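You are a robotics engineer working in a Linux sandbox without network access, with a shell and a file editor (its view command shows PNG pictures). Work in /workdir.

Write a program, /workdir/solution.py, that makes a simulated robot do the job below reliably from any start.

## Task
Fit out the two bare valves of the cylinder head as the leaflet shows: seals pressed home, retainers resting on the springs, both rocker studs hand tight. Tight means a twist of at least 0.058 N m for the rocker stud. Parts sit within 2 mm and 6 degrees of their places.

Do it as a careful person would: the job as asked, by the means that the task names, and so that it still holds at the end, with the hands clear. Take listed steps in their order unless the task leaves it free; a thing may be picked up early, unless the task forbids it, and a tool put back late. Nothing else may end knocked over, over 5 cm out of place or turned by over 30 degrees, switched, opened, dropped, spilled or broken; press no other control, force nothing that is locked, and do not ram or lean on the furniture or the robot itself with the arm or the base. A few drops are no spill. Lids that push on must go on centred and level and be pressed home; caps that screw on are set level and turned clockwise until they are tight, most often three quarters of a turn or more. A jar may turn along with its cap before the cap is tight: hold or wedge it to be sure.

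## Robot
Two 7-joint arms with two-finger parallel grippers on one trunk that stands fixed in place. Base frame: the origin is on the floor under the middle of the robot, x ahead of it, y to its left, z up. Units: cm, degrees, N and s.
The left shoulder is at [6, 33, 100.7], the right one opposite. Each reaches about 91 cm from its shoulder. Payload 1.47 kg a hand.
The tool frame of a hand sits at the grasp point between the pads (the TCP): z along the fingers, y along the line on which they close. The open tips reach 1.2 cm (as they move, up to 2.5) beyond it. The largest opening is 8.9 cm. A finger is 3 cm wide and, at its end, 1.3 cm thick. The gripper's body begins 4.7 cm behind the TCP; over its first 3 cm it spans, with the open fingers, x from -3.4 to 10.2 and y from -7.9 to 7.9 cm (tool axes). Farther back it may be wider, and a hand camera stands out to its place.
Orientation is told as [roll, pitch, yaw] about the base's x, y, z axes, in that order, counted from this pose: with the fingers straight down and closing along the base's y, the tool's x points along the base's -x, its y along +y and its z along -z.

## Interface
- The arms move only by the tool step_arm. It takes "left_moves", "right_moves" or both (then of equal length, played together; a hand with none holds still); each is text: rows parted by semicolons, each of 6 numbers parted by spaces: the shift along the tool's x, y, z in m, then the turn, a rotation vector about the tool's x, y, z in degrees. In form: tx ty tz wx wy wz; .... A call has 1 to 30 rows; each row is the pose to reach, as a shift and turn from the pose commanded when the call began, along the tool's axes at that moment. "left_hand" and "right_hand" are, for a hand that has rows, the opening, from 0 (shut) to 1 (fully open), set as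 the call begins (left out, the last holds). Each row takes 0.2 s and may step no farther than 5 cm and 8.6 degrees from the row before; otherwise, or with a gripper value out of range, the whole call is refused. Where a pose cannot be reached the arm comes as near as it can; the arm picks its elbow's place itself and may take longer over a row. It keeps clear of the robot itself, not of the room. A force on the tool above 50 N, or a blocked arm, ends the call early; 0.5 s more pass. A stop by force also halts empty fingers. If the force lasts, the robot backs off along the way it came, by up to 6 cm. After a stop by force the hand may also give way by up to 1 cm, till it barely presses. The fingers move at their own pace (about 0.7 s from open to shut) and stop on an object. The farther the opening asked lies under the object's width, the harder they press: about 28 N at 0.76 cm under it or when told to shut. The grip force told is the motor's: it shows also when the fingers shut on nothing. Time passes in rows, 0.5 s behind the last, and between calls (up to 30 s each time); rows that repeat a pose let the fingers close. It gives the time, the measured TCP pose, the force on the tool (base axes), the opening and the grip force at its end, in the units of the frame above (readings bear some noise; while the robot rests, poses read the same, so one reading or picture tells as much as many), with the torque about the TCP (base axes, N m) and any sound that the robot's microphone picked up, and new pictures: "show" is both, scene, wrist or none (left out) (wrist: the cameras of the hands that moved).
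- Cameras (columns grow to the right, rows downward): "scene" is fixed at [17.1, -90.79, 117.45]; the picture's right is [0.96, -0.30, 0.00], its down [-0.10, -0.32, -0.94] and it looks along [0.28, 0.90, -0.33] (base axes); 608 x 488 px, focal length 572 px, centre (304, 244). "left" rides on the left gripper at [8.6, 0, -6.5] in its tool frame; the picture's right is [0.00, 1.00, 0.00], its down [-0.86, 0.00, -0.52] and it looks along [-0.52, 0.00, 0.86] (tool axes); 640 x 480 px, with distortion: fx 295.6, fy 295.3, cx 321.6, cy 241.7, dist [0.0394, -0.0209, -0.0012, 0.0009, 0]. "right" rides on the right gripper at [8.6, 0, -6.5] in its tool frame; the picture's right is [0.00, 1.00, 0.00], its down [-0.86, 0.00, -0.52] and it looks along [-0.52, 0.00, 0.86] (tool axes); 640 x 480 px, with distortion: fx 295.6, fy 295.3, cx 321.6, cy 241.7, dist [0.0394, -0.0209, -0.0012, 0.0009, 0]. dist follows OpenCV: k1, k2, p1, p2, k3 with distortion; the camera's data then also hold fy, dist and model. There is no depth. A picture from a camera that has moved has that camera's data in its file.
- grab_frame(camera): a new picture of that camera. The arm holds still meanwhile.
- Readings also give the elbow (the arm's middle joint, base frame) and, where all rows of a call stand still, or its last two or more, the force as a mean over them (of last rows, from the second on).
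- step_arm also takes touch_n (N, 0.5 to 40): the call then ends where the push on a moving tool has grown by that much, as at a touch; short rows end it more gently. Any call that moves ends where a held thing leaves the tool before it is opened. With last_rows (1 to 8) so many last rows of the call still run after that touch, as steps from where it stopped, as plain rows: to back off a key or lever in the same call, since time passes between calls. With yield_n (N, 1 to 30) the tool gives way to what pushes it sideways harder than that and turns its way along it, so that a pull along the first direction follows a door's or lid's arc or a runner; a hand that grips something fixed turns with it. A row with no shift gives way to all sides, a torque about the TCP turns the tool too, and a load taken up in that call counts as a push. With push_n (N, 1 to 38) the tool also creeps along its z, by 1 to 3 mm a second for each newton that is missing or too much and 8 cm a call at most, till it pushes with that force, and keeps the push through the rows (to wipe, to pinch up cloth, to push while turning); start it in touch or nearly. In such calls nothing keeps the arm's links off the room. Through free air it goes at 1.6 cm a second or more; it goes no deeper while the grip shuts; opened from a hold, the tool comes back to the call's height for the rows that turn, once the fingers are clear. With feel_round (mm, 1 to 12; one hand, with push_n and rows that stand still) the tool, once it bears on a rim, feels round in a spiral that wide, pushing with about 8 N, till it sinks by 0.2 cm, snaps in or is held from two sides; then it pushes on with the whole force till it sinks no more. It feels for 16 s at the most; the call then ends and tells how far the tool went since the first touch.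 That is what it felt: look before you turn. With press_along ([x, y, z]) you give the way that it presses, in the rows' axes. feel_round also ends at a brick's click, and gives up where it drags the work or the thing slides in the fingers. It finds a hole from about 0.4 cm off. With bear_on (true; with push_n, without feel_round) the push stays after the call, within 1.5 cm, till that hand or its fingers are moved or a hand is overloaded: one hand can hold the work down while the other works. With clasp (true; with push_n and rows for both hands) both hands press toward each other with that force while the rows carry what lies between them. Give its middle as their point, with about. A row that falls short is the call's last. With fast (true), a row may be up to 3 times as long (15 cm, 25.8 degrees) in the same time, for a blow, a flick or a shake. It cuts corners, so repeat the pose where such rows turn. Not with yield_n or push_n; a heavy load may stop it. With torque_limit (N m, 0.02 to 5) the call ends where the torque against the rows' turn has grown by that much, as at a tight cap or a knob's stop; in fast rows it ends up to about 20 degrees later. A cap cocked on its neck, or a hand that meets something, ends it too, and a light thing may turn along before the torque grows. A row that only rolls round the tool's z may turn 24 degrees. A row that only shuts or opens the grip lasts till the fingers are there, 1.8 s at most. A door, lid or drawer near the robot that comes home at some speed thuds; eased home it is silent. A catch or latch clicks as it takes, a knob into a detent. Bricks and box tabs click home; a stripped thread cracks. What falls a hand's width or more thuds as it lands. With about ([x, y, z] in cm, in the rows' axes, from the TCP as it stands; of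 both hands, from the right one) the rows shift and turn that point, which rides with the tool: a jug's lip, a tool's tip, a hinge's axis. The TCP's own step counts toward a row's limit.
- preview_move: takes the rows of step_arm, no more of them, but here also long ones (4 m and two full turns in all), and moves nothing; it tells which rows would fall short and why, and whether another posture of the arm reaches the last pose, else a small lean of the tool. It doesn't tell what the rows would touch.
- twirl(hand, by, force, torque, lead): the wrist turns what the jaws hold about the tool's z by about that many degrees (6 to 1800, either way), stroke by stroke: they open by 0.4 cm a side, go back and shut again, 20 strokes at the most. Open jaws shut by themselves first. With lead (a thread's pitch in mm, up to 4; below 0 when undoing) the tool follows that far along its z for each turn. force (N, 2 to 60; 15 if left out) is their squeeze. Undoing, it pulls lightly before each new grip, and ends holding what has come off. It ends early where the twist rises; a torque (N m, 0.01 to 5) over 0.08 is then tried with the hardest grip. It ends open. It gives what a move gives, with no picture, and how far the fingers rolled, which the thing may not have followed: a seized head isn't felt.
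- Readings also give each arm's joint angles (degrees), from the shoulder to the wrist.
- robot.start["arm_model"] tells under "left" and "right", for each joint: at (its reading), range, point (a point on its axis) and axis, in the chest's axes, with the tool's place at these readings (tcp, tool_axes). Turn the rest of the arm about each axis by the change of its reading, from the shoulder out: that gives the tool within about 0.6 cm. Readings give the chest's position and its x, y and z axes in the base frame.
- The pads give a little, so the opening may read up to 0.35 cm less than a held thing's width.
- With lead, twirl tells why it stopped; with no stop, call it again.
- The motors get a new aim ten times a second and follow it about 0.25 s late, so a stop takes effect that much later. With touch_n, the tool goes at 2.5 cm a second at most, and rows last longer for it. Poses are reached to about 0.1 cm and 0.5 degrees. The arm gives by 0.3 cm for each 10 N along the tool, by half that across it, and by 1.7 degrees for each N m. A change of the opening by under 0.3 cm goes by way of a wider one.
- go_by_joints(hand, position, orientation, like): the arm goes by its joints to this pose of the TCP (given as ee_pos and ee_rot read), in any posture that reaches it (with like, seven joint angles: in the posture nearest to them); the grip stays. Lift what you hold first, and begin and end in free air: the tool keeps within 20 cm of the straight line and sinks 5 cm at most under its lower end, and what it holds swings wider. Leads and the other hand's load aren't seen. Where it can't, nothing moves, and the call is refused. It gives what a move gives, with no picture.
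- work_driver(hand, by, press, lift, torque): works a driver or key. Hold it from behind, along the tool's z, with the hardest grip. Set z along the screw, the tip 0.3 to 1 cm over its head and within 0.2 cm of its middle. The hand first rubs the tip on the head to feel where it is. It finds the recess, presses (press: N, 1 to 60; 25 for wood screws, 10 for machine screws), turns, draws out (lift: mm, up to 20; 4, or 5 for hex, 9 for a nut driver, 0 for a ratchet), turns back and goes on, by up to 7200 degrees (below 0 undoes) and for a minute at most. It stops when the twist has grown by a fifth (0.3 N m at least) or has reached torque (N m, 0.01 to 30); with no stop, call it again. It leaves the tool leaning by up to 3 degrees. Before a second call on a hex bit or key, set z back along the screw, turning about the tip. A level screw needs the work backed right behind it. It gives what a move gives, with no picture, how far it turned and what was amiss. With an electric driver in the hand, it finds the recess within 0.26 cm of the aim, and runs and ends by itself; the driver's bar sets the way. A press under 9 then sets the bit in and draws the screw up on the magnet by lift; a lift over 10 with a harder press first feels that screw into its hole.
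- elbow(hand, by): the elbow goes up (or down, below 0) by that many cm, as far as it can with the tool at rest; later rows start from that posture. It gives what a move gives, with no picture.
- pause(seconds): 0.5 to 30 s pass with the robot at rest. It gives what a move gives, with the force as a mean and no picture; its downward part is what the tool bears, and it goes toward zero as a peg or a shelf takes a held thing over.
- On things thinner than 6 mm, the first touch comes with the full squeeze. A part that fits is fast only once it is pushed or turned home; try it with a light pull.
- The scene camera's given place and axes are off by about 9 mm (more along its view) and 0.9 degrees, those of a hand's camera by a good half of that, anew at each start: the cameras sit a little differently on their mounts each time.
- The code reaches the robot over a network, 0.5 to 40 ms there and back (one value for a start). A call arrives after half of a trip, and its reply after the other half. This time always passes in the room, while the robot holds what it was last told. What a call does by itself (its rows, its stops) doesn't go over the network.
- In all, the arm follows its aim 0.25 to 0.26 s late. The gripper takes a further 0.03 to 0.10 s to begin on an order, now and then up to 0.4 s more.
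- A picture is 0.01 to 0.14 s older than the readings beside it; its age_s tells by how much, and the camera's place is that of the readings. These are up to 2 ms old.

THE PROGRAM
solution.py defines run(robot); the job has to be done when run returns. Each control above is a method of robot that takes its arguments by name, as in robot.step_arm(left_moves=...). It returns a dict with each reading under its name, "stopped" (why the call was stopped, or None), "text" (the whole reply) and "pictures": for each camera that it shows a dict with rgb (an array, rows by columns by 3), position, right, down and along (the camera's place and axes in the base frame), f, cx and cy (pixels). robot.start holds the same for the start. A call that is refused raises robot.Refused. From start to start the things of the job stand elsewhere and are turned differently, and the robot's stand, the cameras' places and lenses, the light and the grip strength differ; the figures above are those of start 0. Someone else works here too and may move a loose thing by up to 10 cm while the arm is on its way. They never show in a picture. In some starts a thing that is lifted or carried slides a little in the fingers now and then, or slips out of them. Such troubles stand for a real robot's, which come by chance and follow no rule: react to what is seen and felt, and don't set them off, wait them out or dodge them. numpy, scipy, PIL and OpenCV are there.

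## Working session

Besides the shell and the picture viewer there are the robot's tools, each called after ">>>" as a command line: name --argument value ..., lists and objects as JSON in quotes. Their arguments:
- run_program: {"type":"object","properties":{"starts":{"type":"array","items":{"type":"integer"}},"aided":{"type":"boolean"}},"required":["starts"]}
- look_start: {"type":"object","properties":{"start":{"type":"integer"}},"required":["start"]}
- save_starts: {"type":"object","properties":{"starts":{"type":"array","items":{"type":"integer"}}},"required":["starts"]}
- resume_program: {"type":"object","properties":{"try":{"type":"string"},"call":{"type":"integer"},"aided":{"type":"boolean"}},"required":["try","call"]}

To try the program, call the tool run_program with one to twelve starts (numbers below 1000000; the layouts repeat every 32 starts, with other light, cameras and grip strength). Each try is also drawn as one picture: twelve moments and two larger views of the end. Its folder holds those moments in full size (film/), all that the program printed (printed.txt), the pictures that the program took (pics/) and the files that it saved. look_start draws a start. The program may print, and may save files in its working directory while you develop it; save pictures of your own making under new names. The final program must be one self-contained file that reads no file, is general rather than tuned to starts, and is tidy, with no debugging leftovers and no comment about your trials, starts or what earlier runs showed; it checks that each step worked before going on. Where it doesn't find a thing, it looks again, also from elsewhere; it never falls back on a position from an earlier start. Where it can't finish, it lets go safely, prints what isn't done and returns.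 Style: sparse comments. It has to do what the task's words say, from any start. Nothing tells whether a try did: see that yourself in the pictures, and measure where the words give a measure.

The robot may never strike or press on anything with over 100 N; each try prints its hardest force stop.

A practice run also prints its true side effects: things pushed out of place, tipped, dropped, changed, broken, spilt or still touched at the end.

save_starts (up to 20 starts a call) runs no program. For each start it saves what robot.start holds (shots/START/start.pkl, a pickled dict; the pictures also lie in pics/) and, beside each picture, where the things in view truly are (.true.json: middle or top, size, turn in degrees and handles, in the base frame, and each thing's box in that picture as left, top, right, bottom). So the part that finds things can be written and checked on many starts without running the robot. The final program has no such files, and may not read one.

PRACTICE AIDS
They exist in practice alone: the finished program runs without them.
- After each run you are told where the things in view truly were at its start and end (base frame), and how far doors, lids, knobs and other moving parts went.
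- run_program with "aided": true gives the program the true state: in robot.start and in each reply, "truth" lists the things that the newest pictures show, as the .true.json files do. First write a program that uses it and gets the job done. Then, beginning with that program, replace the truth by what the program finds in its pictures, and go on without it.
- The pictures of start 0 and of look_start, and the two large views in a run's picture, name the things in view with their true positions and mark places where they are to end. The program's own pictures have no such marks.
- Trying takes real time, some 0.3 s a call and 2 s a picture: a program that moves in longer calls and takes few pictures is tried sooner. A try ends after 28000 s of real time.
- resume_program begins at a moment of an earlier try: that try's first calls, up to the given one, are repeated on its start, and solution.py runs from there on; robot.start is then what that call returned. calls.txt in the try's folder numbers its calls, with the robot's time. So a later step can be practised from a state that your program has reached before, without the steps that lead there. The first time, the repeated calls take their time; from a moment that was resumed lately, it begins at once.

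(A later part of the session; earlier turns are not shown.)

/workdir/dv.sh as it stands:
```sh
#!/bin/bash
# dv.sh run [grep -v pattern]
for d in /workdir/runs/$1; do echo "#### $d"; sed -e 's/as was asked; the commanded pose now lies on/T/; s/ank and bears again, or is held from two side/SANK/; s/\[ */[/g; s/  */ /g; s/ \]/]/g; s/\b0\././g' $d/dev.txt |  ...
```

>>> run_program --starts '[250,239,248,255,251,224,236,241]' --aided true

```text
start 250: the program ran to its end; ended at 967 s after 443 calls; force stops 0; side effects: none; picture: runs/031_start250/film.png
truly, at the start (base frame, cm): brass spring seat middle [43.5, 7.2, 76.0], turned 90.0 degrees; black valve spring middle [36.9, -1.2, 75.5], turned 101.0 degrees; silver spring retainer middle [43.6, -17.2, 75.4], turned 87.0 degrees; brass spring seat middle [43.6, 0.0, 75.7], turned 87.0 degrees; black valve spring middle [50.1, 14.4, 75.5], turned 3.0 degrees; silver spring retainer middle [43.5, -23.5, 75.8], turned 90.0 degrees; red spring shim middle [43.5, 12.0, 75.7], turned 90.0 degrees; black guide plate middle [44.3, -37.2, 76.4], turned -90.0 degrees; blue stem seal middle [38.8, -10.7, 73.7], turned -82.0 degrees; rocker stud middle [35.3, -28.5, 75.9], turned 157.0 degrees; blue stem seal middle [52.6, -11.9, 73.9], turned -69.0 degrees; rocker stud middle [48.2, -13.4, 75.9], turned 92.0 degrees; white mailer right inner wall middle [47.5, 41.6, 73.1], turned to -0.0 degrees (shut 90.0, open 0.0); green stem seal box middle [62.5, 37.5, 73.9], turned -95.0 degrees; white mailer right wall top middle [47.5, 45.0, 73.1], turned to -0.0 degrees (shut 90.0, open 0.0)
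truly, at the end (base frame, cm): brass spring seat middle [60.5, -6.1, 84.7], turned 71.0 degrees; black valve spring middle [60.5, -10.6, 86.9], turned 93.0 degrees; silver spring retainer middle [60.5, -10.6, 89.4], turned 63.0 degrees; brass spring seat middle [60.5, -10.7, 84.6], turned 102.0 degrees; black valve spring middle [60.5, -6.0, 87.1], turned -128.0 degrees; silver spring retainer middle [60.6, -6.0, 89.5], turned 121.0 degrees; red spring shim middle [60.5, -6.1, 84.3], turned 110.0 degrees; black guide plate middle [66.3, -8.4, 87.0], turned -90.0 degrees; blue stem seal middle [60.5, -6.0, 86.0], turned -119.0 degrees; rocker stud middle [65.1, -10.8, 88.2], turned -148.0 degrees; blue stem seal middle [60.5, -10.8, 86.1], turned -65.0 degrees; rocker stud middle [65.1, -6.0, 88.2], turned 124.0 degrees; white mailer back wall middle [55.8, 60.0, 73.1], turned to -0.0 degrees (shut 90.0, open 0.0); white mailer right back ear middle [55.6, 49.8, 73.1], turned to 0.0 degrees (shut 90.0, open 0.0); white mailer left lid wing middle [63.9, 69.5, 73.1], turned to 0.0 degrees (shut 90.0, open 0.0); white mailer lid middle [63.9, 60.0, 73.1], turned to -0.0 degrees (shut 90.0, open 0.0)
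truly, parts that move: white mailer right inner wall turns from 90 (shut) to 0 (open) degrees: -0 at the start, -0 to -0 on the way, -0 at the end; white mailer right wall top turns from 90 (shut) to 0 (open) degrees: -0 at the start, -0 to -0 on the way, -0 at the end; white mailer front wall turns from 90 (shut) to 0 (open) degrees: 0 at the start, 0 to 0 on the way, 0 at the end; white mailer right front ear turns from 90 (shut) to 0 (open) degrees: -0 at the start, -0 to -0 on the way, -0 at the end; white mailer back wall turns from 90 (shut) to 0 (open) degrees: -0 at the start, -0 to -0 on the way, -0 at the end; white mailer right outer wall turns from 90 (shut) to 0 (open) degrees: -0 at the start, -0 to -0 on the way, -0 at the end; white mailer left front ear turns from 90 (shut) to 0 (open) degrees: -0 at the start, -0 to -0 on the way, -0 at the end; white mailer left outer wall turns from 90 (shut) to 0 (open) degrees: -0 at the start, -0 to -0 on the way, -0 at the end
a spring is not where it was

start 239: the program ran to its end; ended at 1234 s after 529 calls; force stops 0; side effects: none; picture: runs/031_start239/film.png
truly, at the start (base frame, cm): brass spring seat middle [38.5, 12.2, 76.0], turned 90.0 degrees; black valve spring middle [29.5, -23.0, 75.5], turned -78.0 degrees; silver spring retainer middle [38.7, -11.8, 75.1], turned 90.0 degrees; brass spring seat middle [39.3, 4.0, 75.3], turned 91.0 degrees; black valve spring middle [43.2, -24.5, 75.5], turned 68.0 degrees; silver spring retainer middle [38.5, -18.5, 75.8], turned 90.0 degrees; red spring shim middle [38.5, 17.0, 75.7], turned 90.0 degrees; black guide plate middle [39.3, -32.2, 76.4], turned -90.0 degrees; blue stem seal middle [29.7, 10.9, 73.7], turned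 124.0 degrees; rocker stud middle [31.5, -14.9, 75.9], turned 140.0 degrees; blue stem seal middle [47.7, -1.4, 74.1], turned -66.0 degrees; rocker stud middle [43.7, -12.3, 75.9], turned -117.0 degrees; green stem seal box middle [57.5, 42.5, 73.9], turned -95.0 degrees; white mailer right inner wall middle [42.5, 46.6, 73.1], turned to -0.0 degrees (shut 90.0, open 0.0)
truly, at the end (base frame, cm): brass spring seat middle [55.5, -5.8, 84.6], turned 118.0 degrees; black valve spring middle [55.5, -5.8, 86.9], turned -127.0 degrees; silver spring retainer middle [55.6, -1.0, 89.5], turned 103.0 degrees; black valve spring middle [55.6, -1.0, 87.1], turned -136.0 degrees; silver spring retainer middle [55.5, -5.8, 89.4], turned 129.0 degrees; black guide plate middle [61.2, -3.4, 87.0], turned -90.0 degrees; blue stem seal middle [55.5, -1.0, 86.0], turned 66.0 degrees; rocker stud middle [60.1, -1.0, 88.2], turned -158.0 degrees; rocker stud middle [60.1, -5.8, 88.2], turned -180.0 degrees; black cover nut middle [52.5, -68.4, 82.7], turned -90.0 degrees; black cover nut middle [50.8, -77.3, 82.7], turned -90.0 degrees; gold pump cover middle [52.5, -72.9, 81.4], turned -90.0 degrees; black cover nut middle [54.3, -77.3, 82.7], turned -90.0 degrees; blue gear housing middle [52.5, -72.9, 79.2], turned -90.0 degrees; white mailer front wall middle [34.2, 65.0, 73.1], turned to 0.0 degrees (shut 90.0, open 0.0); white mailer middle [42.5, 65.0, 73.1], turned -90.0 degrees
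truly, parts that move: white mailer right inner wall turns from 90 (shut) to 0 (open) degrees: -0 at the start, -0 to -0 on the way, -0 at the end; white mailer front wall turns from 90 (shut) to 0 (open) degrees: 0 at the start, 0 to 0 on the way, 0 at the end; white mailer left front ear turns from 90 (shut) to 0 (open) degrees: -0 at the start, -0 to -0 on the way, -0 at the end; white mailer left outer wall turns from 90 (shut) to 0 (open) degrees: -0 at the start, -0 to -0 on the way, -0 at the end; white mailer right front ear turns from 90 (shut) to 0 (open) degrees: -0 at the start, -0 to -0 on the way, -0 at the end; white mailer right wall top turns from 90 (shut) to 0 (open) degrees: -0 at the start, -0 to -0 on the way, -0 at the end; white mailer right outer wall turns from 90 (shut) to 0 (open) degrees: -0 at the start, -0 to -0 on the way, -0 at the end
the fingers missed the stud

start 248: the program ran to its end; ended at 991 s after 462 calls; force stops 0; side effects: none; picture: runs/031_start248/film.png
truly, at the start (base frame, cm): brass spring seat middle [43.5, 27.2, 76.0], turned 90.0 degrees; black valve spring middle [38.1, 16.2, 75.5], turned -119.0 degrees; silver spring retainer middle [43.5, 1.1, 75.8], turned 90.0 degrees; brass spring seat middle [43.5, 22.6, 76.0], turned 90.0 degrees; black valve spring middle [38.1, -10.3, 75.5], turned -51.0 degrees; silver spring retainer middle [43.9, -9.1, 75.1], turned 83.0 degrees; red spring shim middle [43.5, 32.0, 75.7], turned 90.0 degrees; black guide plate middle [44.5, -17.8, 76.4], turned -92.0 degrees; blue stem seal middle [38.4, 9.7, 73.7], turned -136.0 degrees; rocker stud middle [40.7, -24.1, 75.9], turned -101.0 degrees; blue stem seal middle [51.4, -2.6, 73.7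], turned -118.0 degrees; rocker stud middle [47.3, 15.3, 75.9], turned -50.0 degrees
truly, at the end (base frame, cm): brass spring seat middle [60.5, 9.2, 84.6], turned 61.0 degrees; black valve spring middle [60.5, 13.9, 87.1], turned -99.0 degrees; silver spring retainer middle [60.5, 9.1, 89.4], turned 120.0 degrees; brass spring seat middle [60.5, 13.9, 84.7], turned 60.0 degrees; black valve spring middle [60.6, 9.2, 86.9], turned 122.0 degrees; silver spring retainer middle [60.5, 14.0, 89.5], turned 53.0 degrees; black guide plate middle [66.2, 11.6, 87.0], turned -90.0 degrees; blue stem seal middle [60.5, 9.2, 86.1], turned -155.0 degrees; rocker stud middle [65.1, 14.0, 88.2], turned 21.0 degrees; blue stem seal middle [60.5, 14.0, 86.0], turned 65.0 degrees; rocker stud middle [65.1, 9.2, 88.2], turned 31.0 degrees; black cover nut middle [55.8, -62.3, 82.7], turned -90.0 degrees; black cover nut middle [59.3, -62.3, 82.7], turned -90.0 degrees; white mailer right front ear middle [39.3, 69.8, 73.1], turned to -0.0 degrees (shut 90.0, open 0.0); gold pump cover middle [57.5, -57.9, 81.4], turned -90.0 degrees; black cover nut middle [57.5, -53.4, 82.7], turned -90.0 degrees
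truly, parts that move: white mailer right front ear turns from 90 (shut) to 0 (open) degrees: -0 at the start, -0 to -0 on the way, -0 at the end; white mailer right outer wall turns from 90 (shut) to 0 (open) degrees: -0 at the start, -0 to -0 on the way, -0 at the end; white mailer right wall top turns from 90 (shut) to 0 (open) degrees: -0 at the start, -0 to -0 on the way, -0 at the end; white mailer right inner wall turns from 90 (shut) to 0 (open) degrees: -0 at the start, -0 to -0 on the way, -0 at the end
a spring is not where it was
the seal is not where it was

start 255: the program ran to its end; ended at 1678 s after 612 calls; force stops 0; side effects: none; picture: runs/031_start255/film.png
truly, at the start (base frame, cm): brass spring seat middle [33.5, 12.2, 76.0], turned 90.0 degrees; black valve spring middle [39.7, -0.8, 74.5], turned -88.0 degrees; silver spring retainer middle [33.5, -11.3, 75.2], turned 84.0 degrees; brass spring seat middle [34.2, 5.4, 75.6], turned 97.0 degrees; black valve spring middle [26.6, -20.7, 75.5], turned -34.0 degrees; silver spring retainer middle [33.5, -18.5, 75.8], turned 90.0 degrees; red spring shim middle [33.5, 17.0, 75.7], turned 90.0 degrees; black guide plate middle [34.5, -31.1, 76.4], turned -70.0 degrees; blue stem seal middle [38.0, -22.3, 73.7], turned -6.0 degrees; rocker stud middle [27.2, -11.6, 75.9], turned -55.0 degrees; blue stem seal middle [37.9, -26.2, 73.9], turned 60.0 degrees; rocker stud middle [28.1, -41.5, 75.9], turned -63.0 degrees
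truly, at the end (base frame, cm): brass spring seat middle [50.5, -1.1, 84.7], turned 74.0 degrees; silver spring retainer middle [37.6, 50.5, 73.8], turned 94.0 degrees; black valve spring middle [50.6, -1.1, 87.1], turned -86.0 degrees; silver spring retainer middle [50.6, -1.1, 89.5], turned 94.0 degrees; red spring shim middle [50.5, -1.1, 84.3], turned 110.0 degrees; blue stem seal middle [50.5, -1.0, 86.0], turned 132.0 degrees; black cover nut middle [47.5, -68.4, 82.7], turned -90.0 degrees; black cover nut middle [45.7, -77.3, 82.7], turned -90.0 degrees; gold pump cover middle [47.5, -73.0, 81.4], turned -90.0 degrees; black cover nut middle [49.2, -77.3, 82.7], turned -90.0 degrees; blue gear housing middle [47.5, -73.0, 79.2], turned -90.0 degrees; yellow nut driver middle [54.5, -57.0, 80.4], turned -90.0 degrees; white mailer middle [37.5, 65.0, 73.2], turned -90.0 degrees; white mailer back wall middle [45.8, 65.0, 73.2], turned to -0.0 degrees (shut 90.0, open 0.0); white mailer front wall middle [29.2, 65.0, 73.2], turned to 0.0 degrees (shut 90.0, open 0.0); white mailer left outer wall middle [37.5, 76.5, 73.2], turned to 0.0 degrees (shut 90.0, open 0.0)
truly, parts that move: white mailer back wall turns from 90 (shut) to 0 (open) degrees: -0 at the start, -0 to -0 on the way, -0 at the end; white mailer front wall turns from 90 (shut) to 0 (open) degrees: 0 at the start, 0 to 0 on the way, 0 at the end; white mailer left outer wall turns from 90 (shut) to 0 (open) degrees: -0 at the start, -0 to -0 on the way, -0 at the end; white mailer right inner wall turns from 90 (shut) to 0 (open) degrees: -0 at the start, -0 to -0 on the way, -0 at the end; white mailer right wall top turns from 90 (shut) to 0 (open) degrees: -0 at the start, -0 to -0 on the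 way, 0 at the end; white mailer right front ear turns from 90 (shut) to 0 (open) degrees: -0 at the start, -0 to -0 on the way, -0 at the end; white mailer right outer wall turns from 90 (shut) to 0 (open) degrees: -0 at the start, -0 to -0 on the way, -0 at the end; white mailer right outer wall turns from 90 (shut) to 0 (open) degrees: -0 at the start, -0 to -0 on the way, -0 at the end
the seat slipped from the fingers
the fingers met something on their way to the seal
the spring slipped from the fingers
the retainer slipped from the fingers
the retainer slipped from the fingers
there is no way to take the retainer
no retainer is in sight
there is no way to take the retainer
there is no way to take the retainer
there is no way to take the retainer
not done: fit the right retainer

start 251: the program ran to its end; ended at 814 s after 421 calls; force stops 0; side effects: none; picture: runs/031_start251/film.png
truly, at the start (base frame, cm): brass spring seat middle [53.5, 22.2, 76.0], turned 90.0 degrees; black valve spring middle [46.4, -12.9, 75.5], turned 56.0 degrees; silver spring retainer middle [53.5, -3.9, 75.8], turned 90.0 degrees; brass spring seat middle [53.5, 17.6, 76.0], turned 90.0 degrees; black valve spring middle [47.8, 24.7, 75.5], turned 144.0 degrees; silver spring retainer middle [53.5, -10.3, 75.4], turned 99.0 degrees; red spring shim middle [53.5, 27.0, 75.7], turned 90.0 degrees; black guide plate middle [54.5, -21.8, 76.4], turned -95.0 degrees; blue stem seal middle [48.2, -7.2, 73.7], turned -163.0 degrees; rocker stud middle [58.7, -8.5, 75.9], turned -70.0 degrees; blue stem seal middle [44.2, 12.4, 73.7], turned -167.0 degrees; rocker stud middle [65.5, -28.5, 75.9], turned -158.0 degrees
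truly, at the end (base frame, cm): brass spring seat middle [70.5, 4.3, 84.6], turned 10.0 degrees; black valve spring middle [70.5, 8.9, 87.1], turned 16.0 degrees; silver spring retainer middle [70.6, 8.9, 89.5], turned 104.0 degrees; brass spring seat middle [70.5, 8.9, 84.7], turned 129.0 degrees; black valve spring middle [70.5, 4.3, 86.9], turned 44.0 degrees; silver spring retainer middle [70.6, 4.3, 89.4], turned 139.0 degrees; black guide plate middle [76.2, 6.6, 87.0], turned -90.0 degrees; rocker stud middle [75.1, 4.2, 88.2], turned -42.0 degrees; rocker stud middle [75.1, 9.0, 88.2], turned -130.0 degrees; white mailer right front ear middle [49.3, 64.8, 73.1], turned to -0.0 degrees (shut 90.0, open 0.0); white mailer front wall middle [49.2, 75.0, 73.1], turned to 0.0 degrees (shut 90.0, open 0.0); white mailer right outer wall middle [57.5, 63.5, 73.1], turned to -0.0 degrees (shut 90.0, open 0.0); gold pump cover middle [67.5, -62.9, 81.4], turned -90.0 degrees; white mailer right wall top middle [57.5, 60.0, 73.1], turned to -0.0 degrees (shut 90.0, open 0.0); white mailer middle [57.5, 75.0, 73.1], turned -90.0 degrees; white mailer left front ear middle [49.3, 85.3, 73.1], turned to -0.0 degrees (shut 90.0, open 0.0)
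truly, parts that move: white mailer right front ear turns from 90 (shut) to 0 (open) degrees: -0 at the start, -0 to -0 on the way, -0 at the end; white mailer front wall turns from 90 (shut) to 0 (open) degrees: 0 at the start, 0 to 0 on the way, 0 at the end; white mailer right outer wall turns from 90 (shut) to 0 (open) degrees: -0 at the start, -0 to -0 on the way, -0 at the end; white mailer right wall top turns from 90 (shut) to 0 (open) degrees: -0 at the start, -0 to -0 on the way, -0 at the end; white mailer right inner wall turns from 90 (shut) to 0 (open) degrees: -0 at the start, -0 to -0 on the way, -0 at the end; white mailer left front ear turns from 90 (shut) to 0 (open) degrees: -0 at the start, -0 to -0 on the way, -0 at the end

start 224: the program ran to its end; ended at 844 s after 304 calls; force stops 0; side effects: none; picture: runs/031_start224/film.png
truly, at the start (base frame, cm): brass spring seat middle [33.5, 7.2, 76.0], turned 90.0 degrees; black valve spring middle [28.2, 10.6, 75.5], turned -177.0 degrees; silver spring retainer middle [33.5, -18.9, 75.8], turned 90.0 degrees; brass spring seat middle [33.5, 2.6, 76.0], turned 90.0 degrees; black valve spring middle [25.8, -37.6, 75.5], turned -132.0 degrees; silver spring retainer middle [33.0, -25.2, 75.4], turned 93.0 degrees; red spring shim middle [33.5, 12.0, 75.7], turned 90.0 degrees; black guide plate middle [34.3, -36.4, 76.4], turned -95.0 degrees; blue stem seal middle [37.7, 2.0, 73.7], turned -147.0 degrees; rocker stud middle [24.4, 0.4, 75.9], turned 8.0 degrees; blue stem seal middle [29.1, -5.1, 73.7], turned 124.0 degrees; rocker stud middle [25.8, -10.2, 73.8], turned 89.0 degrees; green stem seal box middle [52.5, 37.5, 73.9], turned -95.0 degrees; white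 mailer right inner wall middle [37.5, 41.6, 73.1], turned to -0.0 degrees (shut 90.0, open 0.0); valve gear leaflet middle [78.5, -13.2, 98.3], turned -90.0 degrees; white mailer right wall top middle [37.5, 45.0, 73.1], turned to -0.0 degrees (shut 90.0, open 0.0)
truly, at the end (base frame, cm): brass spring seat middle [50.5, -10.8, 84.6], turned 107.0 degrees; black valve spring middle [28.2, 10.6, 75.5], turned -177.0 degrees; silver spring retainer middle [33.5, -18.9, 75.8], turned 90.0 degrees; brass spring seat middle [50.5, -6.0, 84.7], turned 119.0 degrees; black valve spring middle [25.8, -37.6, 75.5], turned -132.0 degrees; silver spring retainer middle [33.0, -25.2, 75.4], turned 93.0 degrees; black guide plate middle [56.3, -8.3, 87.0], turned -90.0 degrees; blue stem seal middle [37.7, 2.0, 73.7], turned -147.0 degrees; rocker stud middle [55.1, -6.0, 89.3], turned -76.0 degrees; blue stem seal middle [29.1, -5.1, 73.7], turned 124.0 degrees; rocker stud middle [56.7, -14.6, 85.0], turned 51.0 degrees; black cover nut middle [47.5, -73.4, 82.7], turned -90.0 degrees; gold pump cover middle [47.5, -77.9, 81.4], turned -90.0 degrees; yellow nut driver middle [54.5, -62.0, 80.4], turned -90.0 degrees; blue gear housing middle [47.5, -77.9, 79.2], turned -90.0 degrees; white mailer left outer wall middle [37.5, 71.5, 73.1], turned to -0.0 degrees (shut 90.0, open 0.0)
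truly, parts that move: white mailer right inner wall turns from 90 (shut) to 0 (open) degrees: -0 at the start, -0 to -0 on the way, -0 at the end; white mailer right wall top turns from 90 (shut) to 0 (open) degrees: -0 at the start, -0 to -0 on the way, -0 at the end; white mailer left outer wall turns from 90 (shut) to 0 (open) degrees: -0 at the start, -0 to -0 on the way, -0 at the end; white mailer left back ear turns from 90 (shut) to 0 (open) degrees: 0 at the start, 0 to 0 on the way, 0 at the end; white mailer back wall turns from 90 (shut) to 0 (open) degrees: -0 at the start, -0 to -0 on the way, -0 at the end; white mailer right outer wall turns from 90 (shut) to 0 (open) degrees: -0 at the start, -0 to -0 on the way, -0 at the end; white mailer left wall top turns from 90 (shut) to 0 (open) degrees: -0 at the start, -0 to -0 on the way, -0 at the end; white mailer right front ear turns from 90 (shut) to 0 (open) degrees: -0 at the start, -0 to -0 on the way, -0 at the end
the fingers missed the stud
the stud slipped from the fingers
the stud slipped from the fingers
the stud is not where it was
the fingers missed the stud
the stud is not where it was
not done: fit the right stud, screw in the left stud, screw in the right stud, tighten the left stud, tighten the right stud, fit the left seal, fit the right seal, fit the left spring, fit the right spring, fit the left retainer, fit the right retainer

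start 236: the program ran to its end; ended at 998 s after 340 calls; force stops 0; side effects: none; picture: runs/031_start236/film.png
truly, at the start (base frame, cm): brass spring seat middle [38.5, 22.2, 76.0], turned 90.0 degrees; black valve spring middle [31.3, 26.5, 75.5], turned 57.0 degrees; silver spring retainer middle [38.5, -3.9, 75.8], turned 90.0 degrees; brass spring seat middle [38.5, 11.8, 75.5], turned 112.0 degrees; black valve spring middle [31.9, 7.2, 75.5], turned 49.0 degrees; silver spring retainer middle [37.9, -10.4, 75.1], turned 88.0 degrees; red spring shim middle [38.5, 27.0, 75.7], turned 90.0 degrees; black guide plate middle [39.3, -22.2, 76.4], turned -90.0 degrees; blue stem seal middle [46.1, 0.2, 73.7], turned 123.0 degrees; rocker stud middle [45.4, 2.0, 73.8], turned 89.0 degrees; blue stem seal middle [44.1, -17.2, 73.7], turned -87.0 degrees; rocker stud middle [39.3, -30.4, 75.9], turned 138.0 degrees; green stem seal box middle [57.5, 52.5, 73.9], turned -95.0 degrees; white mailer right inner wall middle [42.5, 56.6, 73.1], turned to -0.0 degrees (shut 90.0, open 0.0); white mailer right wall top middle [42.5, 60.0, 73.1], turned to -0.0 degrees (shut 90.0, open 0.0); white mailer right outer wall middle [42.5, 63.5, 73.1], turned to -0.0 degrees (shut 90.0, open 0.0)
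truly, at the end (base frame, cm): brass spring seat middle [55.4, 4.2, 84.6], turned 61.0 degrees; black valve spring middle [31.3, 26.5, 75.5], turned 57.0 degrees; silver spring retainer middle [38.5, -3.9, 75.8], turned 90.0 degrees; brass spring seat middle [55.5, 9.0, 84.7], turned 92.0 degrees; black valve spring middle [31.9, 7.2, 75.5], turned 49.0 degrees; silver spring retainer middle [37.9, -10.4, 75.1], turned 88.0 degrees; black guide plate middle [60.4, 6.4, 87.0], turned -109.0 degrees; blue stem seal middle [46.1, 0.3, 73.7], turned 120.0 degrees; rocker stud middle [56.5, 6.0, 85.1], turned 35.0 degrees; blue stem seal middle [44.1, -17.2, 73.7], turned -87.0 degrees; rocker stud middle [60.1, 9.0, 89.3], turned 134.0 degrees; black cover nut middle [50.8, -67.3, 82.7], turned -90.0 degrees; gold pump cover middle [52.5, -62.9, 81.4], turned -90.0 degrees; blue gear housing middle [52.5, -62.9, 79.2], turned -90.0 degrees; white mailer right front ear middle [34.3, 64.8, 73.1], turned to -0.0 degrees (shut 90.0, open 0.0); white mailer right outer wall middle [42.5, 63.5, 73.1], turned to -0.0 degrees (shut 90.0, open 0.0)
truly, parts that move: white mailer right inner wall turns from 90 (shut) to 0 (open) degrees: -0 at the start, -0 to -0 on the way, -0 at the end; white mailer right wall top turns from 90 (shut) to 0 (open) degrees: -0 at the start, -0 to -0 on the way, -0 at the end; white mailer right outer wall turns from 90 (shut) to 0 (open) degrees: -0 at the start, -0 to -0 on the way, -0 at the end; white mailer right front ear turns from 90 (shut) to 0 (open) degrees: -0 at the start, -0 to -0 on the way, -0 at the end; white mailer front wall turns from 90 (shut) to 0 (open) degrees: 0 at the start, 0 to 0 on the way, 0 at the end
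the right stud is not in its place
the stud is not where it was
the fingers met something on their way to the stud
the guide plate slipped from the fingers
the guide plate slipped from the fingers
the guide plate slipped from the fingers
the guide plate slipped from the fingers
the guide plate slipped from the fingers
the guide plate slipped from the fingers
not done: fit the guide plate, fit the left stud, fit the right stud, screw in the left stud, screw in the right stud, tighten the left stud, tighten the right stud, fit the left seal, fit the right seal, fit the left spring, fit the right spring, fit the left retainer, fit the right retainer

start 241: the program ran to its end; ended at 800 s after 395 calls; force stops 0; side effects: none; picture: runs/031_start241/film.png
truly, at the start (base frame, cm): brass spring seat middle [38.5, 12.2, 76.0], turned 90.0 degrees; black valve spring middle [31.3, -22.5, 75.5], turned -89.0 degrees; silver spring retainer middle [38.3, -11.8, 75.1], turned 95.0 degrees; brass spring seat middle [38.5, 7.6, 76.0], turned 90.0 degrees; black valve spring middle [31.2, -0.1, 75.5], turned 19.0 degrees; silver spring retainer middle [38.9, -22.4, 75.1], turned 89.0 degrees; red spring shim middle [38.5, 17.0, 75.7], turned 90.0 degrees; black guide plate middle [39.3, -32.2, 76.4], turned -90.0 degrees; blue stem seal middle [36.9, 26.5, 73.7], turned -71.0 degrees; rocker stud middle [45.2, -3.4, 73.8], turned -81.0 degrees; blue stem seal middle [41.6, 23.6, 73.7], turned -130.0 degrees; rocker stud middle [45.1, -18.9, 75.9], turned -117.0 degrees; white mailer right inner wall middle [42.5, 46.6, 73.1], turned to -0.0 degrees (shut 90.0, open 0.0); green stem seal box middle [57.5, 42.5, 73.9], turned -95.0 degrees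; white mailer right wall top middle [42.5, 50.0, 73.1], turned to -0.0 degrees (shut 90.0, open 0.0); white mailer right outer wall middle [42.5, 53.5, 73.1], turned to -0.0 degrees (shut 90.0, open 0.0)
truly, at the end (base frame, cm): brass spring seat middle [55.5, -5.8, 84.6], turned 119.0 degrees; black valve spring middle [55.5, -1.1, 87.1], turned -118.0 degrees; silver spring retainer middle [55.5, -5.9, 89.4], turned 105.0 degrees; brass spring seat middle [55.5, -1.0, 84.7], turned 120.0 degrees; black valve spring middle [55.5, -5.9, 86.9], turned 87.0 degrees; silver spring retainer middle [55.6, -1.1, 89.5], turned 48.0 degrees; black guide plate middle [61.2, -3.4, 87.0], turned -90.0 degrees; blue stem seal middle [55.5, -1.0, 86.0], turned -102.0 degrees; rocker stud middle [60.1, -5.8, 88.2], turned -69.0 degrees; blue stem seal middle [55.5, -5.8, 86.0], turned -154.0 degrees; rocker stud middle [60.1, -1.0, 88.2], turned -78.0 degrees; black cover nut middle [52.5, -68.4, 82.7], turned -90.0 degrees; black cover nut middle [50.8, -77.3, 82.7], turned -90.0 degrees; gold pump cover middle [52.5, -72.9, 81.4], turned -90.0 degrees; black cover nut middle [54.3, -77.3, 82.7], turned -90.0 degrees; blue gear housing middle [52.5, -72.9, 79.2], turned -90.0 degrees
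truly, parts that move: white mailer right inner wall turns from 90 (shut) to 0 (open) degrees: -0 at the start, -0 to -0 on the way, -0 at the end; white mailer right wall top turns from 90 (shut) to 0 (open) degrees: -0 at the start, -0 to -0 on the way, -0 at the end; white mailer right outer wall turns from 90 (shut) to 0 (open) degrees: -0 at the start, -0 to -0 on the way, -0 at the end; white mailer front wall turns from 90 (shut) to 0 (open) degrees: 0 at the start, 0 to 0 on the way, 0 at the end; white mailer left outer wall turns from 90 (shut) to 0 (open) degrees: -0 at the start, -0 to -0 on the way, -0 at the end; white mailer right front ear turns from 90 (shut) to 0 (open) degrees: -0 at the start, -0 to -0 on the way, -0 at the end; white mailer back wall turns from 90 (shut) to 0 (open) degrees: -0 at the start, -0 to -0 on the way, -0 at the end; white mailer left front ear turns from 90 (shut) to 0 (open) degrees: -0 at the start, -0 to -0 on the way, -0 at the end
```

```bash
cd /workdir; ./dv.sh '031_start224' | awk '/plan == stud/{f=1} f' | cut -c1-200 | head -70
```

```text
 98 195 plan == stud [-26.1 14.4 -8.3] right b0 e4.5/.0 c0.3(.0,.3,.0) t0 gap1.3 way2 
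100 200 pick stud h1 s0.65 d [.07 -.02 .] at [-25.99 14.38 -11.17] l0.2 ERR [.1 -.02 .05] l0
104 206 pick off [. -. -.01] False
105 206 grip 1.00/.86 25.0 [.1, .0, .4]
108 212 held stud h4 s0.77 d [-.04 .01 -.] at [4.5 7.79 3.39] l0.6 ERR [-.01 -.04 .01] l1
110 214 low [-.06 -. .94] [.9, -.3, -.8] T [-.01 -.05 .93] l0
112 216 low [-.04 .08 .07] T [.9, -.7, .7] T [-.01 .05 .03] l0
113 222 low [-.04 .09 -.02] SANK [.3, 1.3, .2] T [.02 .08 .03] l0
115 224 placed stud h8 s0.50 d [-. .01 .01] at [4.61 7.95 2.16] l0.4 ERR [-. -.04 -.02] l0
115 224 plan == stud [-24.6 3.8 -10.4] left b58 e3.6/.2 c8.6(2.2,3.7,2.4) t38 gap1.3 way2 
121 252 pick stud h5 s0.85 d [-.12 .06 -.02] at [-21.82 3.81 -10.05] l96.5 ERR [-.03 .05 .02] l96
123 256 pick off [-.1 .02 .08] False
124 257 grip .00/.86 18.0 [-.9, -.3, .2]
126 261 !! the fingers missed the stud
151 326 placed seat h2 s1.13 d [-.03 -.01 -.02] at [-.02 7.95 .13] l1.9 ERR [-.03 -.06 .02] l0
151 326 placed seat h2 s1.18 d [-.03 -.03 -.02] at [-.02 3.18 -.02] l1.3 ERR [-.03 -.01 -.03] l0
151 326 placed stud h2 s0.62 d [-.01 -. .01] at [4.53 7.94 2.16] l1.1 ERR [-.01 -.05 -.01] l0
151 326 placed guide plate h2 s0.78 d [-.05 .04 -.01] at [4.54 5.63 2.19] l0.3 ERR [-.05 .01 -.01] l0
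151 326 survey [2, 2, 11, 11, 1, 1, 3, 2, 11, 14, 4, 2] [50.53 -14.02 84.16] seal1.04 seal1.03 ring1.02 ring0.98 stud0.77 iner0.54 iner0.42
151 326 plan == stud [-23.7 .9 -10.4] left b58 e3.6/.2 c8.6(2.2,3.6,2.4) t38 gap1.3 way2 
153 361 left hand would fall short: row 12, 13, 14, 15, 16, 17 (row 12: the arm would meet the other arm; short by 2.6 cm and 64.0 degrees; another posture of the arm rea
154 361 plan == stud [-23.7 .9 -10.4] left b58 e3.6/-.2 c9.0(2.2,4.3,2.2) t38 gap1.3 way2 
159 381 pick stud h1 s0.94 d [.04 -.01 .01] at [-20.74 .75 -10.22] l92.8 ERR [.14 .01 .04] l96
163 387 pick off [. -.06 .02] False
164 388 grip .95/.86 24.9 [-.4, -.6, -.1]
166 391 !! the stud slipped from the fingers
189 471 placed seat h2 s1.15 d [-.04 -.02 -.1] at [-.03 7.94 .05] l1.3 ERR [-.04 -.07 -.06] l0
189 471 placed seat h2 s1.17 d [-.02 -.02 -.02] at [-.02 3.2 -.02] l0.4 ERR [-.02 -. -.03] l0
189 471 placed stud h2 s0.35 d [-. -. -.] at [4.59 7.92 2.15] l0.7 ERR [-. -.05 -.03] l0
189 471 placed guide plate h2 s0.76 d [-.07 .02 .] at [4.53 5.61 2.2] l0.1 ERR [-.07 -. .] l0
189 471 survey [2, 4, 14, 15, 6, 8, 8, 5, 13, 12, 6, 2] [50.52 -14.02 84.16] seal1.07 seal1.01 ring1.03 ring0.94 stud0.70 iner0.54 iner0.49
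189 471 plan == stud [-24.9 11.4 -10.3] right b58 e4.0/.3 c8.3(2.3,3.5,2.5) t37 gap1.3 way2 
192 503 pick stud h3 s0.88 d [-.17 .07 -.] at [-22.52 10.03 -10.05] l96.0 ERR [-.12 .01 .05] l96
197 510 pick off [-. .07 -.03] False
198 510 grip .97/.86 24.7 [.3, 1.5, 2.8]
201 513 !! the stud slipped from the fingers
218 556 placed seat h7 s1.15 d [-.02 -. -.08] at [-.01 7.96 .07] l1.7 ERR [-.02 -.05 -.04] l0
218 556 placed seat h7 s1.19 d [-. -.04 -.01] at [-.01 3.18 -.01] l0.6 ERR [-. -.02 -.02] l0
218 556 placed stud h7 s0.39 d [-.01 -.01 .01] at [4.56 7.95 2.16] l0.7 ERR [-.01 -.05 -.02] l0
218 556 placed guide plate h7 s0.72 d [-.07 .04 -.] at [4.53 5.63 2.2] l0.0 ERR [-.07 .01 -.01] l0
218 556 survey [7, 6, 16, 14, 6, 5, 5, 3, 16, 11, 5, 3] [50.51 -14.01 84.16] seal1.04 seal1.03 ring1.04 ring0.95 stud0.68 iner0.49 iner0.47
218 556 plan == stud [-25.5 11.9 -10.4] right b58 e4.0/.3 c8.7(2.3,3.6,2.5) t38 gap1.3 way2 
223 599 pick stud h1 s0.88 d [-.19 .11 -.] at [-23.47 10.17 -10.04] l96.3 ERR [-.13 . .04] l96
226 604 pick off [.03 -.07 -.04] False
227 606 grip .96/.86 25.0 [1.2, .7, 3.2]
230 612 held stud h3 s0.78 d [.03 -.07 -.07] at [4.59 3.06 3.54] l1.0 ERR [.06 -.3 -.04] l5
231 613 low [-.06 .05 .81] [.2, .6, -.5] T [-.11 .29 .83] l6
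233 616 low [-.07 .12 .33] T [-.4, -.2, .4] T [-.11 .39 .33] l7
238 624 held stud h4 s0.78 d [-.11 .04 -.12] at [4.59 3.06 3.56] l0.1 ERR [-.31 .16 -.01] l6
238 624 SLID .91 [.26 -.1 -.53] 5
239 626 held stud h7 s0.80 d [-.08 .02 -.05] at [4.15 3.38 4.14] l4.8 ERR [-.22 .1 .06] l2
239 626 SLID .94 [.23 -.09 -.84] 1
242 628 low [-.05 -.05 .98] [-.4, .1, .3] T [-.13 -.12 1.73] l2
244 631 low [-.03 -.13 -.39] T [.4, .8, .0] T [-.03 -.12 .33] l3
246 633 placed stud h7 s0.24 d [-.13 -.06 -.03] at [4.42 3.04 2.12] l2.4 ERR [-.13 -4.85 -.05] l0
246 633 plan == stud [4.5 3.2 5.] right b0 e4.5/.0 c0.1(.0,.0,.0) t2 gap1.3 way2 
248 636 pick stud h6 s0.26 d [.9 -.33 -.] at [5.32 2.71 2.12] l2.4 ERR [.77 -5.18 -.06] l0
248 636 !! the stud is not where it was
265 676 placed seat h3 s1.12 d [-.02 -.01 -.03] at [-.02 7.95 .12] l1.7 ERR [-.02 -.06 .01] l0
265 676 placed seat h3 s1.14 d [-. -.04 -.01] at [-. 3.18 -.01] l0.6 ERR [-. -.03 -.02] l0
265 676 placed stud h3 s0.49 d [.01 . .01] at [4.57 7.95 2.16] l0.8 ERR [.01 -.04 -.02] l0
265 676 placed guide plate h3 s0.75 d [.01 .11 -.] at [4.61 5.7 2.2] l0.0 ERR [-.09 -.01 -.] l0
265 676 placed stud h3 s-.01 d [-.01 .01 -.08] at [4.58 3.21 2.07] l0.4 ERR [-.01 -4.78 -.1] l0
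265 676 survey [3, 4, 12, 14, 4, 6, 1, 3, 10, 14, 2, 2] [50.51 -14.01 84.15] seal1.05 seal1.03 ring1.00 ring0.95 iner0.51 iner0.49 stud0.56
265 676 plan == stud [8.4 10.3 1.6] right b90 e3.0/-.3 c14.0(3.7,1.7,.7) t11 gap0.7 way2 REST [-24. . -10.]
269 716 pick stud h4 s0.53 d [-.41 .46 .] at [8.04 7.88 1.77] l92.5 ERR [3.42 2.8 -3.46] l0
273 722 pick off [.06 -.04 .05] True
274 723 grip .02/1.84 20.0 [.1, -.3, .6]
276 727 !! the fingers missed the stud
295 770 placed seat h3 s1.12 d [-.04 -. -.02] at [-.03 7.96 .13] l1.8 ERR [-.04 -.05 .02] l0
```

```bash
cd /workdir; ./dv.sh '031_start236' | awk '/plan == stud/{f=1} f' | cut -c1-200 | head -64
```

```text
 82 172 plan == stud [-16.2 -31.4 -8.2] left b6 e4.5/-.1 c0.7(.1,.5,.0) t5 gap1.3 way2 
 84 177 pick stud h2 s0.92 d [-.01 -. .] at [-16.18 -31.43 -11.17] l0.2 ERR [.02 -.03 .06] l0
 86 182 pick off [-.07 .08 .] False
 87 182 grip .98/.86 22.1 [.6, .9, .5]
 90 188 held stud h4 s0.80 d [-.01 .03 -.01] at [4.68 8.08 3.56] l0.2 ERR [-.02 -.03 -.02] l0
 91 189 low [.01 .07 .81] [.7, .0, -.9] T [.01 .04 .83] l0
 93 191 low [-.04 .03 .06] T [.3, .4, -.1] T [. .05 .03] l0
 94 196 low [.01 -.01 -.05] SANK [-.1, .5, -.3] T [.04 .03 .03] l0
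 96 198 placed stud h5 s0.44 d [.01 .01 -.02] at [4.6 7.93 2.13] l0.7 ERR [.01 -.04 -.04] l0
 96 198 plan == stud [-10.2 .9 -10.4] right b122 e3.0/-.3 c15.4(2.1,2.6,2.3) t27 gap1.3 way5 REST [-24. 16. -10.]
104 247 pick stud h1 s0.83 d [-.1 .05 -.02] at [-13.18 1.03 -10.09] l95.6 ERR [-.17 -.02 .03] l96
106 251 pick off [.07 .03 .07] False
107 252 grip 1.79/1.84 22.8 [-1.1, -1.5, 5.2]
110 257 held stud h0 s0.31 d [-.25 .06 -.17] at [-27.21 16.08 -8.24] l96.1 ERR [-.9 .28 -1.15] l44
112 260 put down [.09 .06 .36] T [.9 -.11 1.46] l48
114 264 plan == stud [-23.9 16.1 -10.4] right b58 e3.6/-.2 c6.7(2.2,2.4,2.1) t38 gap1.3 way2 
116 273 pick stud h0 s0.66 d [.97 -.44 .01] at [-25.83 16.05 -10.16] l93.8 ERR [-.34 -.08 -.45] l74
118 277 pick off [. .02 .01] False
119 278 grip .96/.86 22.2 [1.8, .0, 2.1]
122 284 held stud h1 s0.65 d [.01 .01 -.01] at [4.72 3.12 3.69] l0.2 ERR [.52 -.17 -.18] l20
123 286 low [-.01 -. .78] [-.8, -.4, -1.8] T [-.5 .18 1.03] l20
125 288 low [.07 .07 -.11] T [-.2, .1, .1] T [-.41 .18 .13] l20
127 290 placed stud h1 s0.12 d [-.02 -.05 -.04] at [4.57 3.1 2.11] l1.3 ERR [-.02 -4.83 -.07] l0
127 290 !! the right stud is not in its place
146 331 placed seat h3 s0.98 d [-. .04 .05] at [. 7.99 .2] l1.3 ERR [-. -.01 .09] l0
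146 331 placed seat h3 s1.19 d [-.05 .01 -.01] at [-.04 3.22 -.01] l0.7 ERR [.05 .02 -.02] l0
146 331 placed stud h3 s0.59 d [. -. -.] at [4.53 7.95 2.15] l1.4 ERR [. -.05 -.03] l0
146 331 placed guide plate h3 s0.80 d [.07 .02 -.01] at [4.67 5.6 2.19] l0.3 ERR [-.02 -.07 -.01] l0
146 331 placed stud h3 s0.02 d [-.01 .01 -.04] at [4.62 3.24 2.11] l0.6 ERR [-.01 -4.77 -.07] l0
146 331 survey [3, 3, 12, 10, 2, 3, 2, 2, 10, 9, 2, 1] [55.44 1.02 84.22] seal1.07 seal1.03 ring1.07 ring1.04 iner0.51 iner0.47 stud0.59
146 331 plan == stud [1.8 -31.5 -10.4] right b58 e1.4/.0 c9.5(2.0,1.5,5.0) t37 gap1.3 way2 REST [-24. 16. -8.]
149 365 right hand would fall short: row 14, 15, 16 (row 14: the arm would meet the other arm; short by 6.3 cm and 14.0 degrees; no clear posture reaches the last pose fr
150 365 plan == stud [1.8 -31.5 -10.4] right b58 e1.4/.0 c11.4(2.0,1.5,6.9) t37 gap1.3 way2 REST [-24. 16. -8.]
154 375 pick stud h0 s0.04 d [.14 .82 .] at [-.43 -29.02 -10.08] l95.8 ERR [.94 -35.7 -11.27] l93
154 375 !! the stud is not where it was
173 419 placed seat h2 s0.92 d [.02 . .08] at [.02 7.96 .23] l0.5 ERR [.02 -.04 .12] l0
173 419 placed seat h2 s1.19 d [-.04 .04 -.] at [-.04 3.25 -.] l0.5 ERR [.06 .05 -.01] l0
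173 419 placed stud h2 s0.42 d [.02 -.03 .01] at [4.57 7.94 2.16] l0.9 ERR [.02 -.07 -.01] l0
173 419 placed guide plate h2 s0.84 d [.07 .01 -.] at [4.67 5.58 2.2] l0.1 ERR [-.03 -.09 -.] l0
173 419 placed stud h2 s0.07 d [.03 -.01 .1] at [4.65 3.21 2.25] l0.5 ERR [.03 -4.79 .08] l0
173 419 survey [2, 5, 12, 13, 4, 7, 4, 5, 13, 15, 5, 7] [55.43 1.02 84.22] seal1.05 seal1.04 ring1.05 ring1.00 iner0.52 iner0.49 stud0.57
173 419 plan == stud [8.4 7.2 1.8] right b58 e3.1/.5 c14.7(5.1,2.5,6.1) t33 gap0.7 way2 REST [-24. 16. -8.]
178 460 pick stud h2 s0.35 d [-.46 -.13 -.] at [7.93 9.96 1.84] l90.3 ERR [3.33 -.97 -3.27] l0
181 466 pick off [.07 -.08 1.04] True
182 468 !! the fingers met something on their way to the stud
202 524 placed seat h3 s0.95 d [-. .02 -.06] at [.01 7.98 .09] l1.6 ERR [-. -.02 -.02] l0
202 524 placed seat h3 s1.18 d [-.04 .02 -.02] at [-.04 3.23 -.02] l0.3 ERR [.06 .03 -.03] l0
202 524 placed stud h3 s0.40 d [.01 -. -.03] at [4.58 7.93 2.12] l0.7 ERR [.01 -.05 -.06] l0
202 524 placed guide plate h3 s0.70 d [-.35 .08 -.01] at [4.25 5.7 2.2] l0.1 ERR [-.06 -.01 -.01] l0
202 524 REOPEN guide plate
202 524 REOPEN left stud
202 524 placed guide plate h3 s0.62 d [-.35 .08 -.01] at [4.25 5.7 2.2] l0.1 ERR [-.05 -.01 -.01] l0
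202 524 placed stud h3 s0.39 d [.01 -. -.03] at [4.58 7.93 2.12] l0.7 ERR [.01 -.05 -.06] l0
202 524 survey [3, 4, 15, 16, 6, 4, 6, 3, 14, 11, 4, 2] [55.44 1.02 84.22] seal1.05 seal1.04 ring1.04 ring1.01 iner0.51 iner0.48 late0.62 stud0.56
202 524 plan == guide plate [4.6 5.7 2.5] left b0 e0.5/2.0 c0.8(.2,.3,.3) t0 gap1.3 way2 
204 557 pick guide plate h5 s0.53 d [.04 .01 -.] at [4.29 5.72 2.19] l0.0 ERR [-.01 -. -.01] l0
206 561 pick off [-. -.07 .01] False
207 563 grip 6.59/6.52 21.9 [-.2, .2, -.6]
209 565 !! the guide plate slipped from the fingers
227 606 placed seat h1 s0.99 d [. .04 .03] at [.01 7.99 .18] l1.3 ERR [. -.01 .07] l0
227 606 placed seat h1 s1.21 d [-.04 -.01 -.03] at [-.04 3.21 -.03] l0.6 ERR [.06 .01 -.04] l0
227 606 placed stud h1 s0.47 d [. -. .02] at [4.59 7.94 2.17] l0.3 ERR [. -.05 -.] l0
227 606 placed guide plate h1 s0.69 d [-.76 .03 -.02] at [3.86 5.75 2.18] l0.2 ERR [-. -.02 -.02] l0
227 606 placed stud h1 s0.08 d [-.01 -.04 -.01] at [4.68 3.15 2.15] l1.8 ERR [-.01 -4.82 -.03] l0
```

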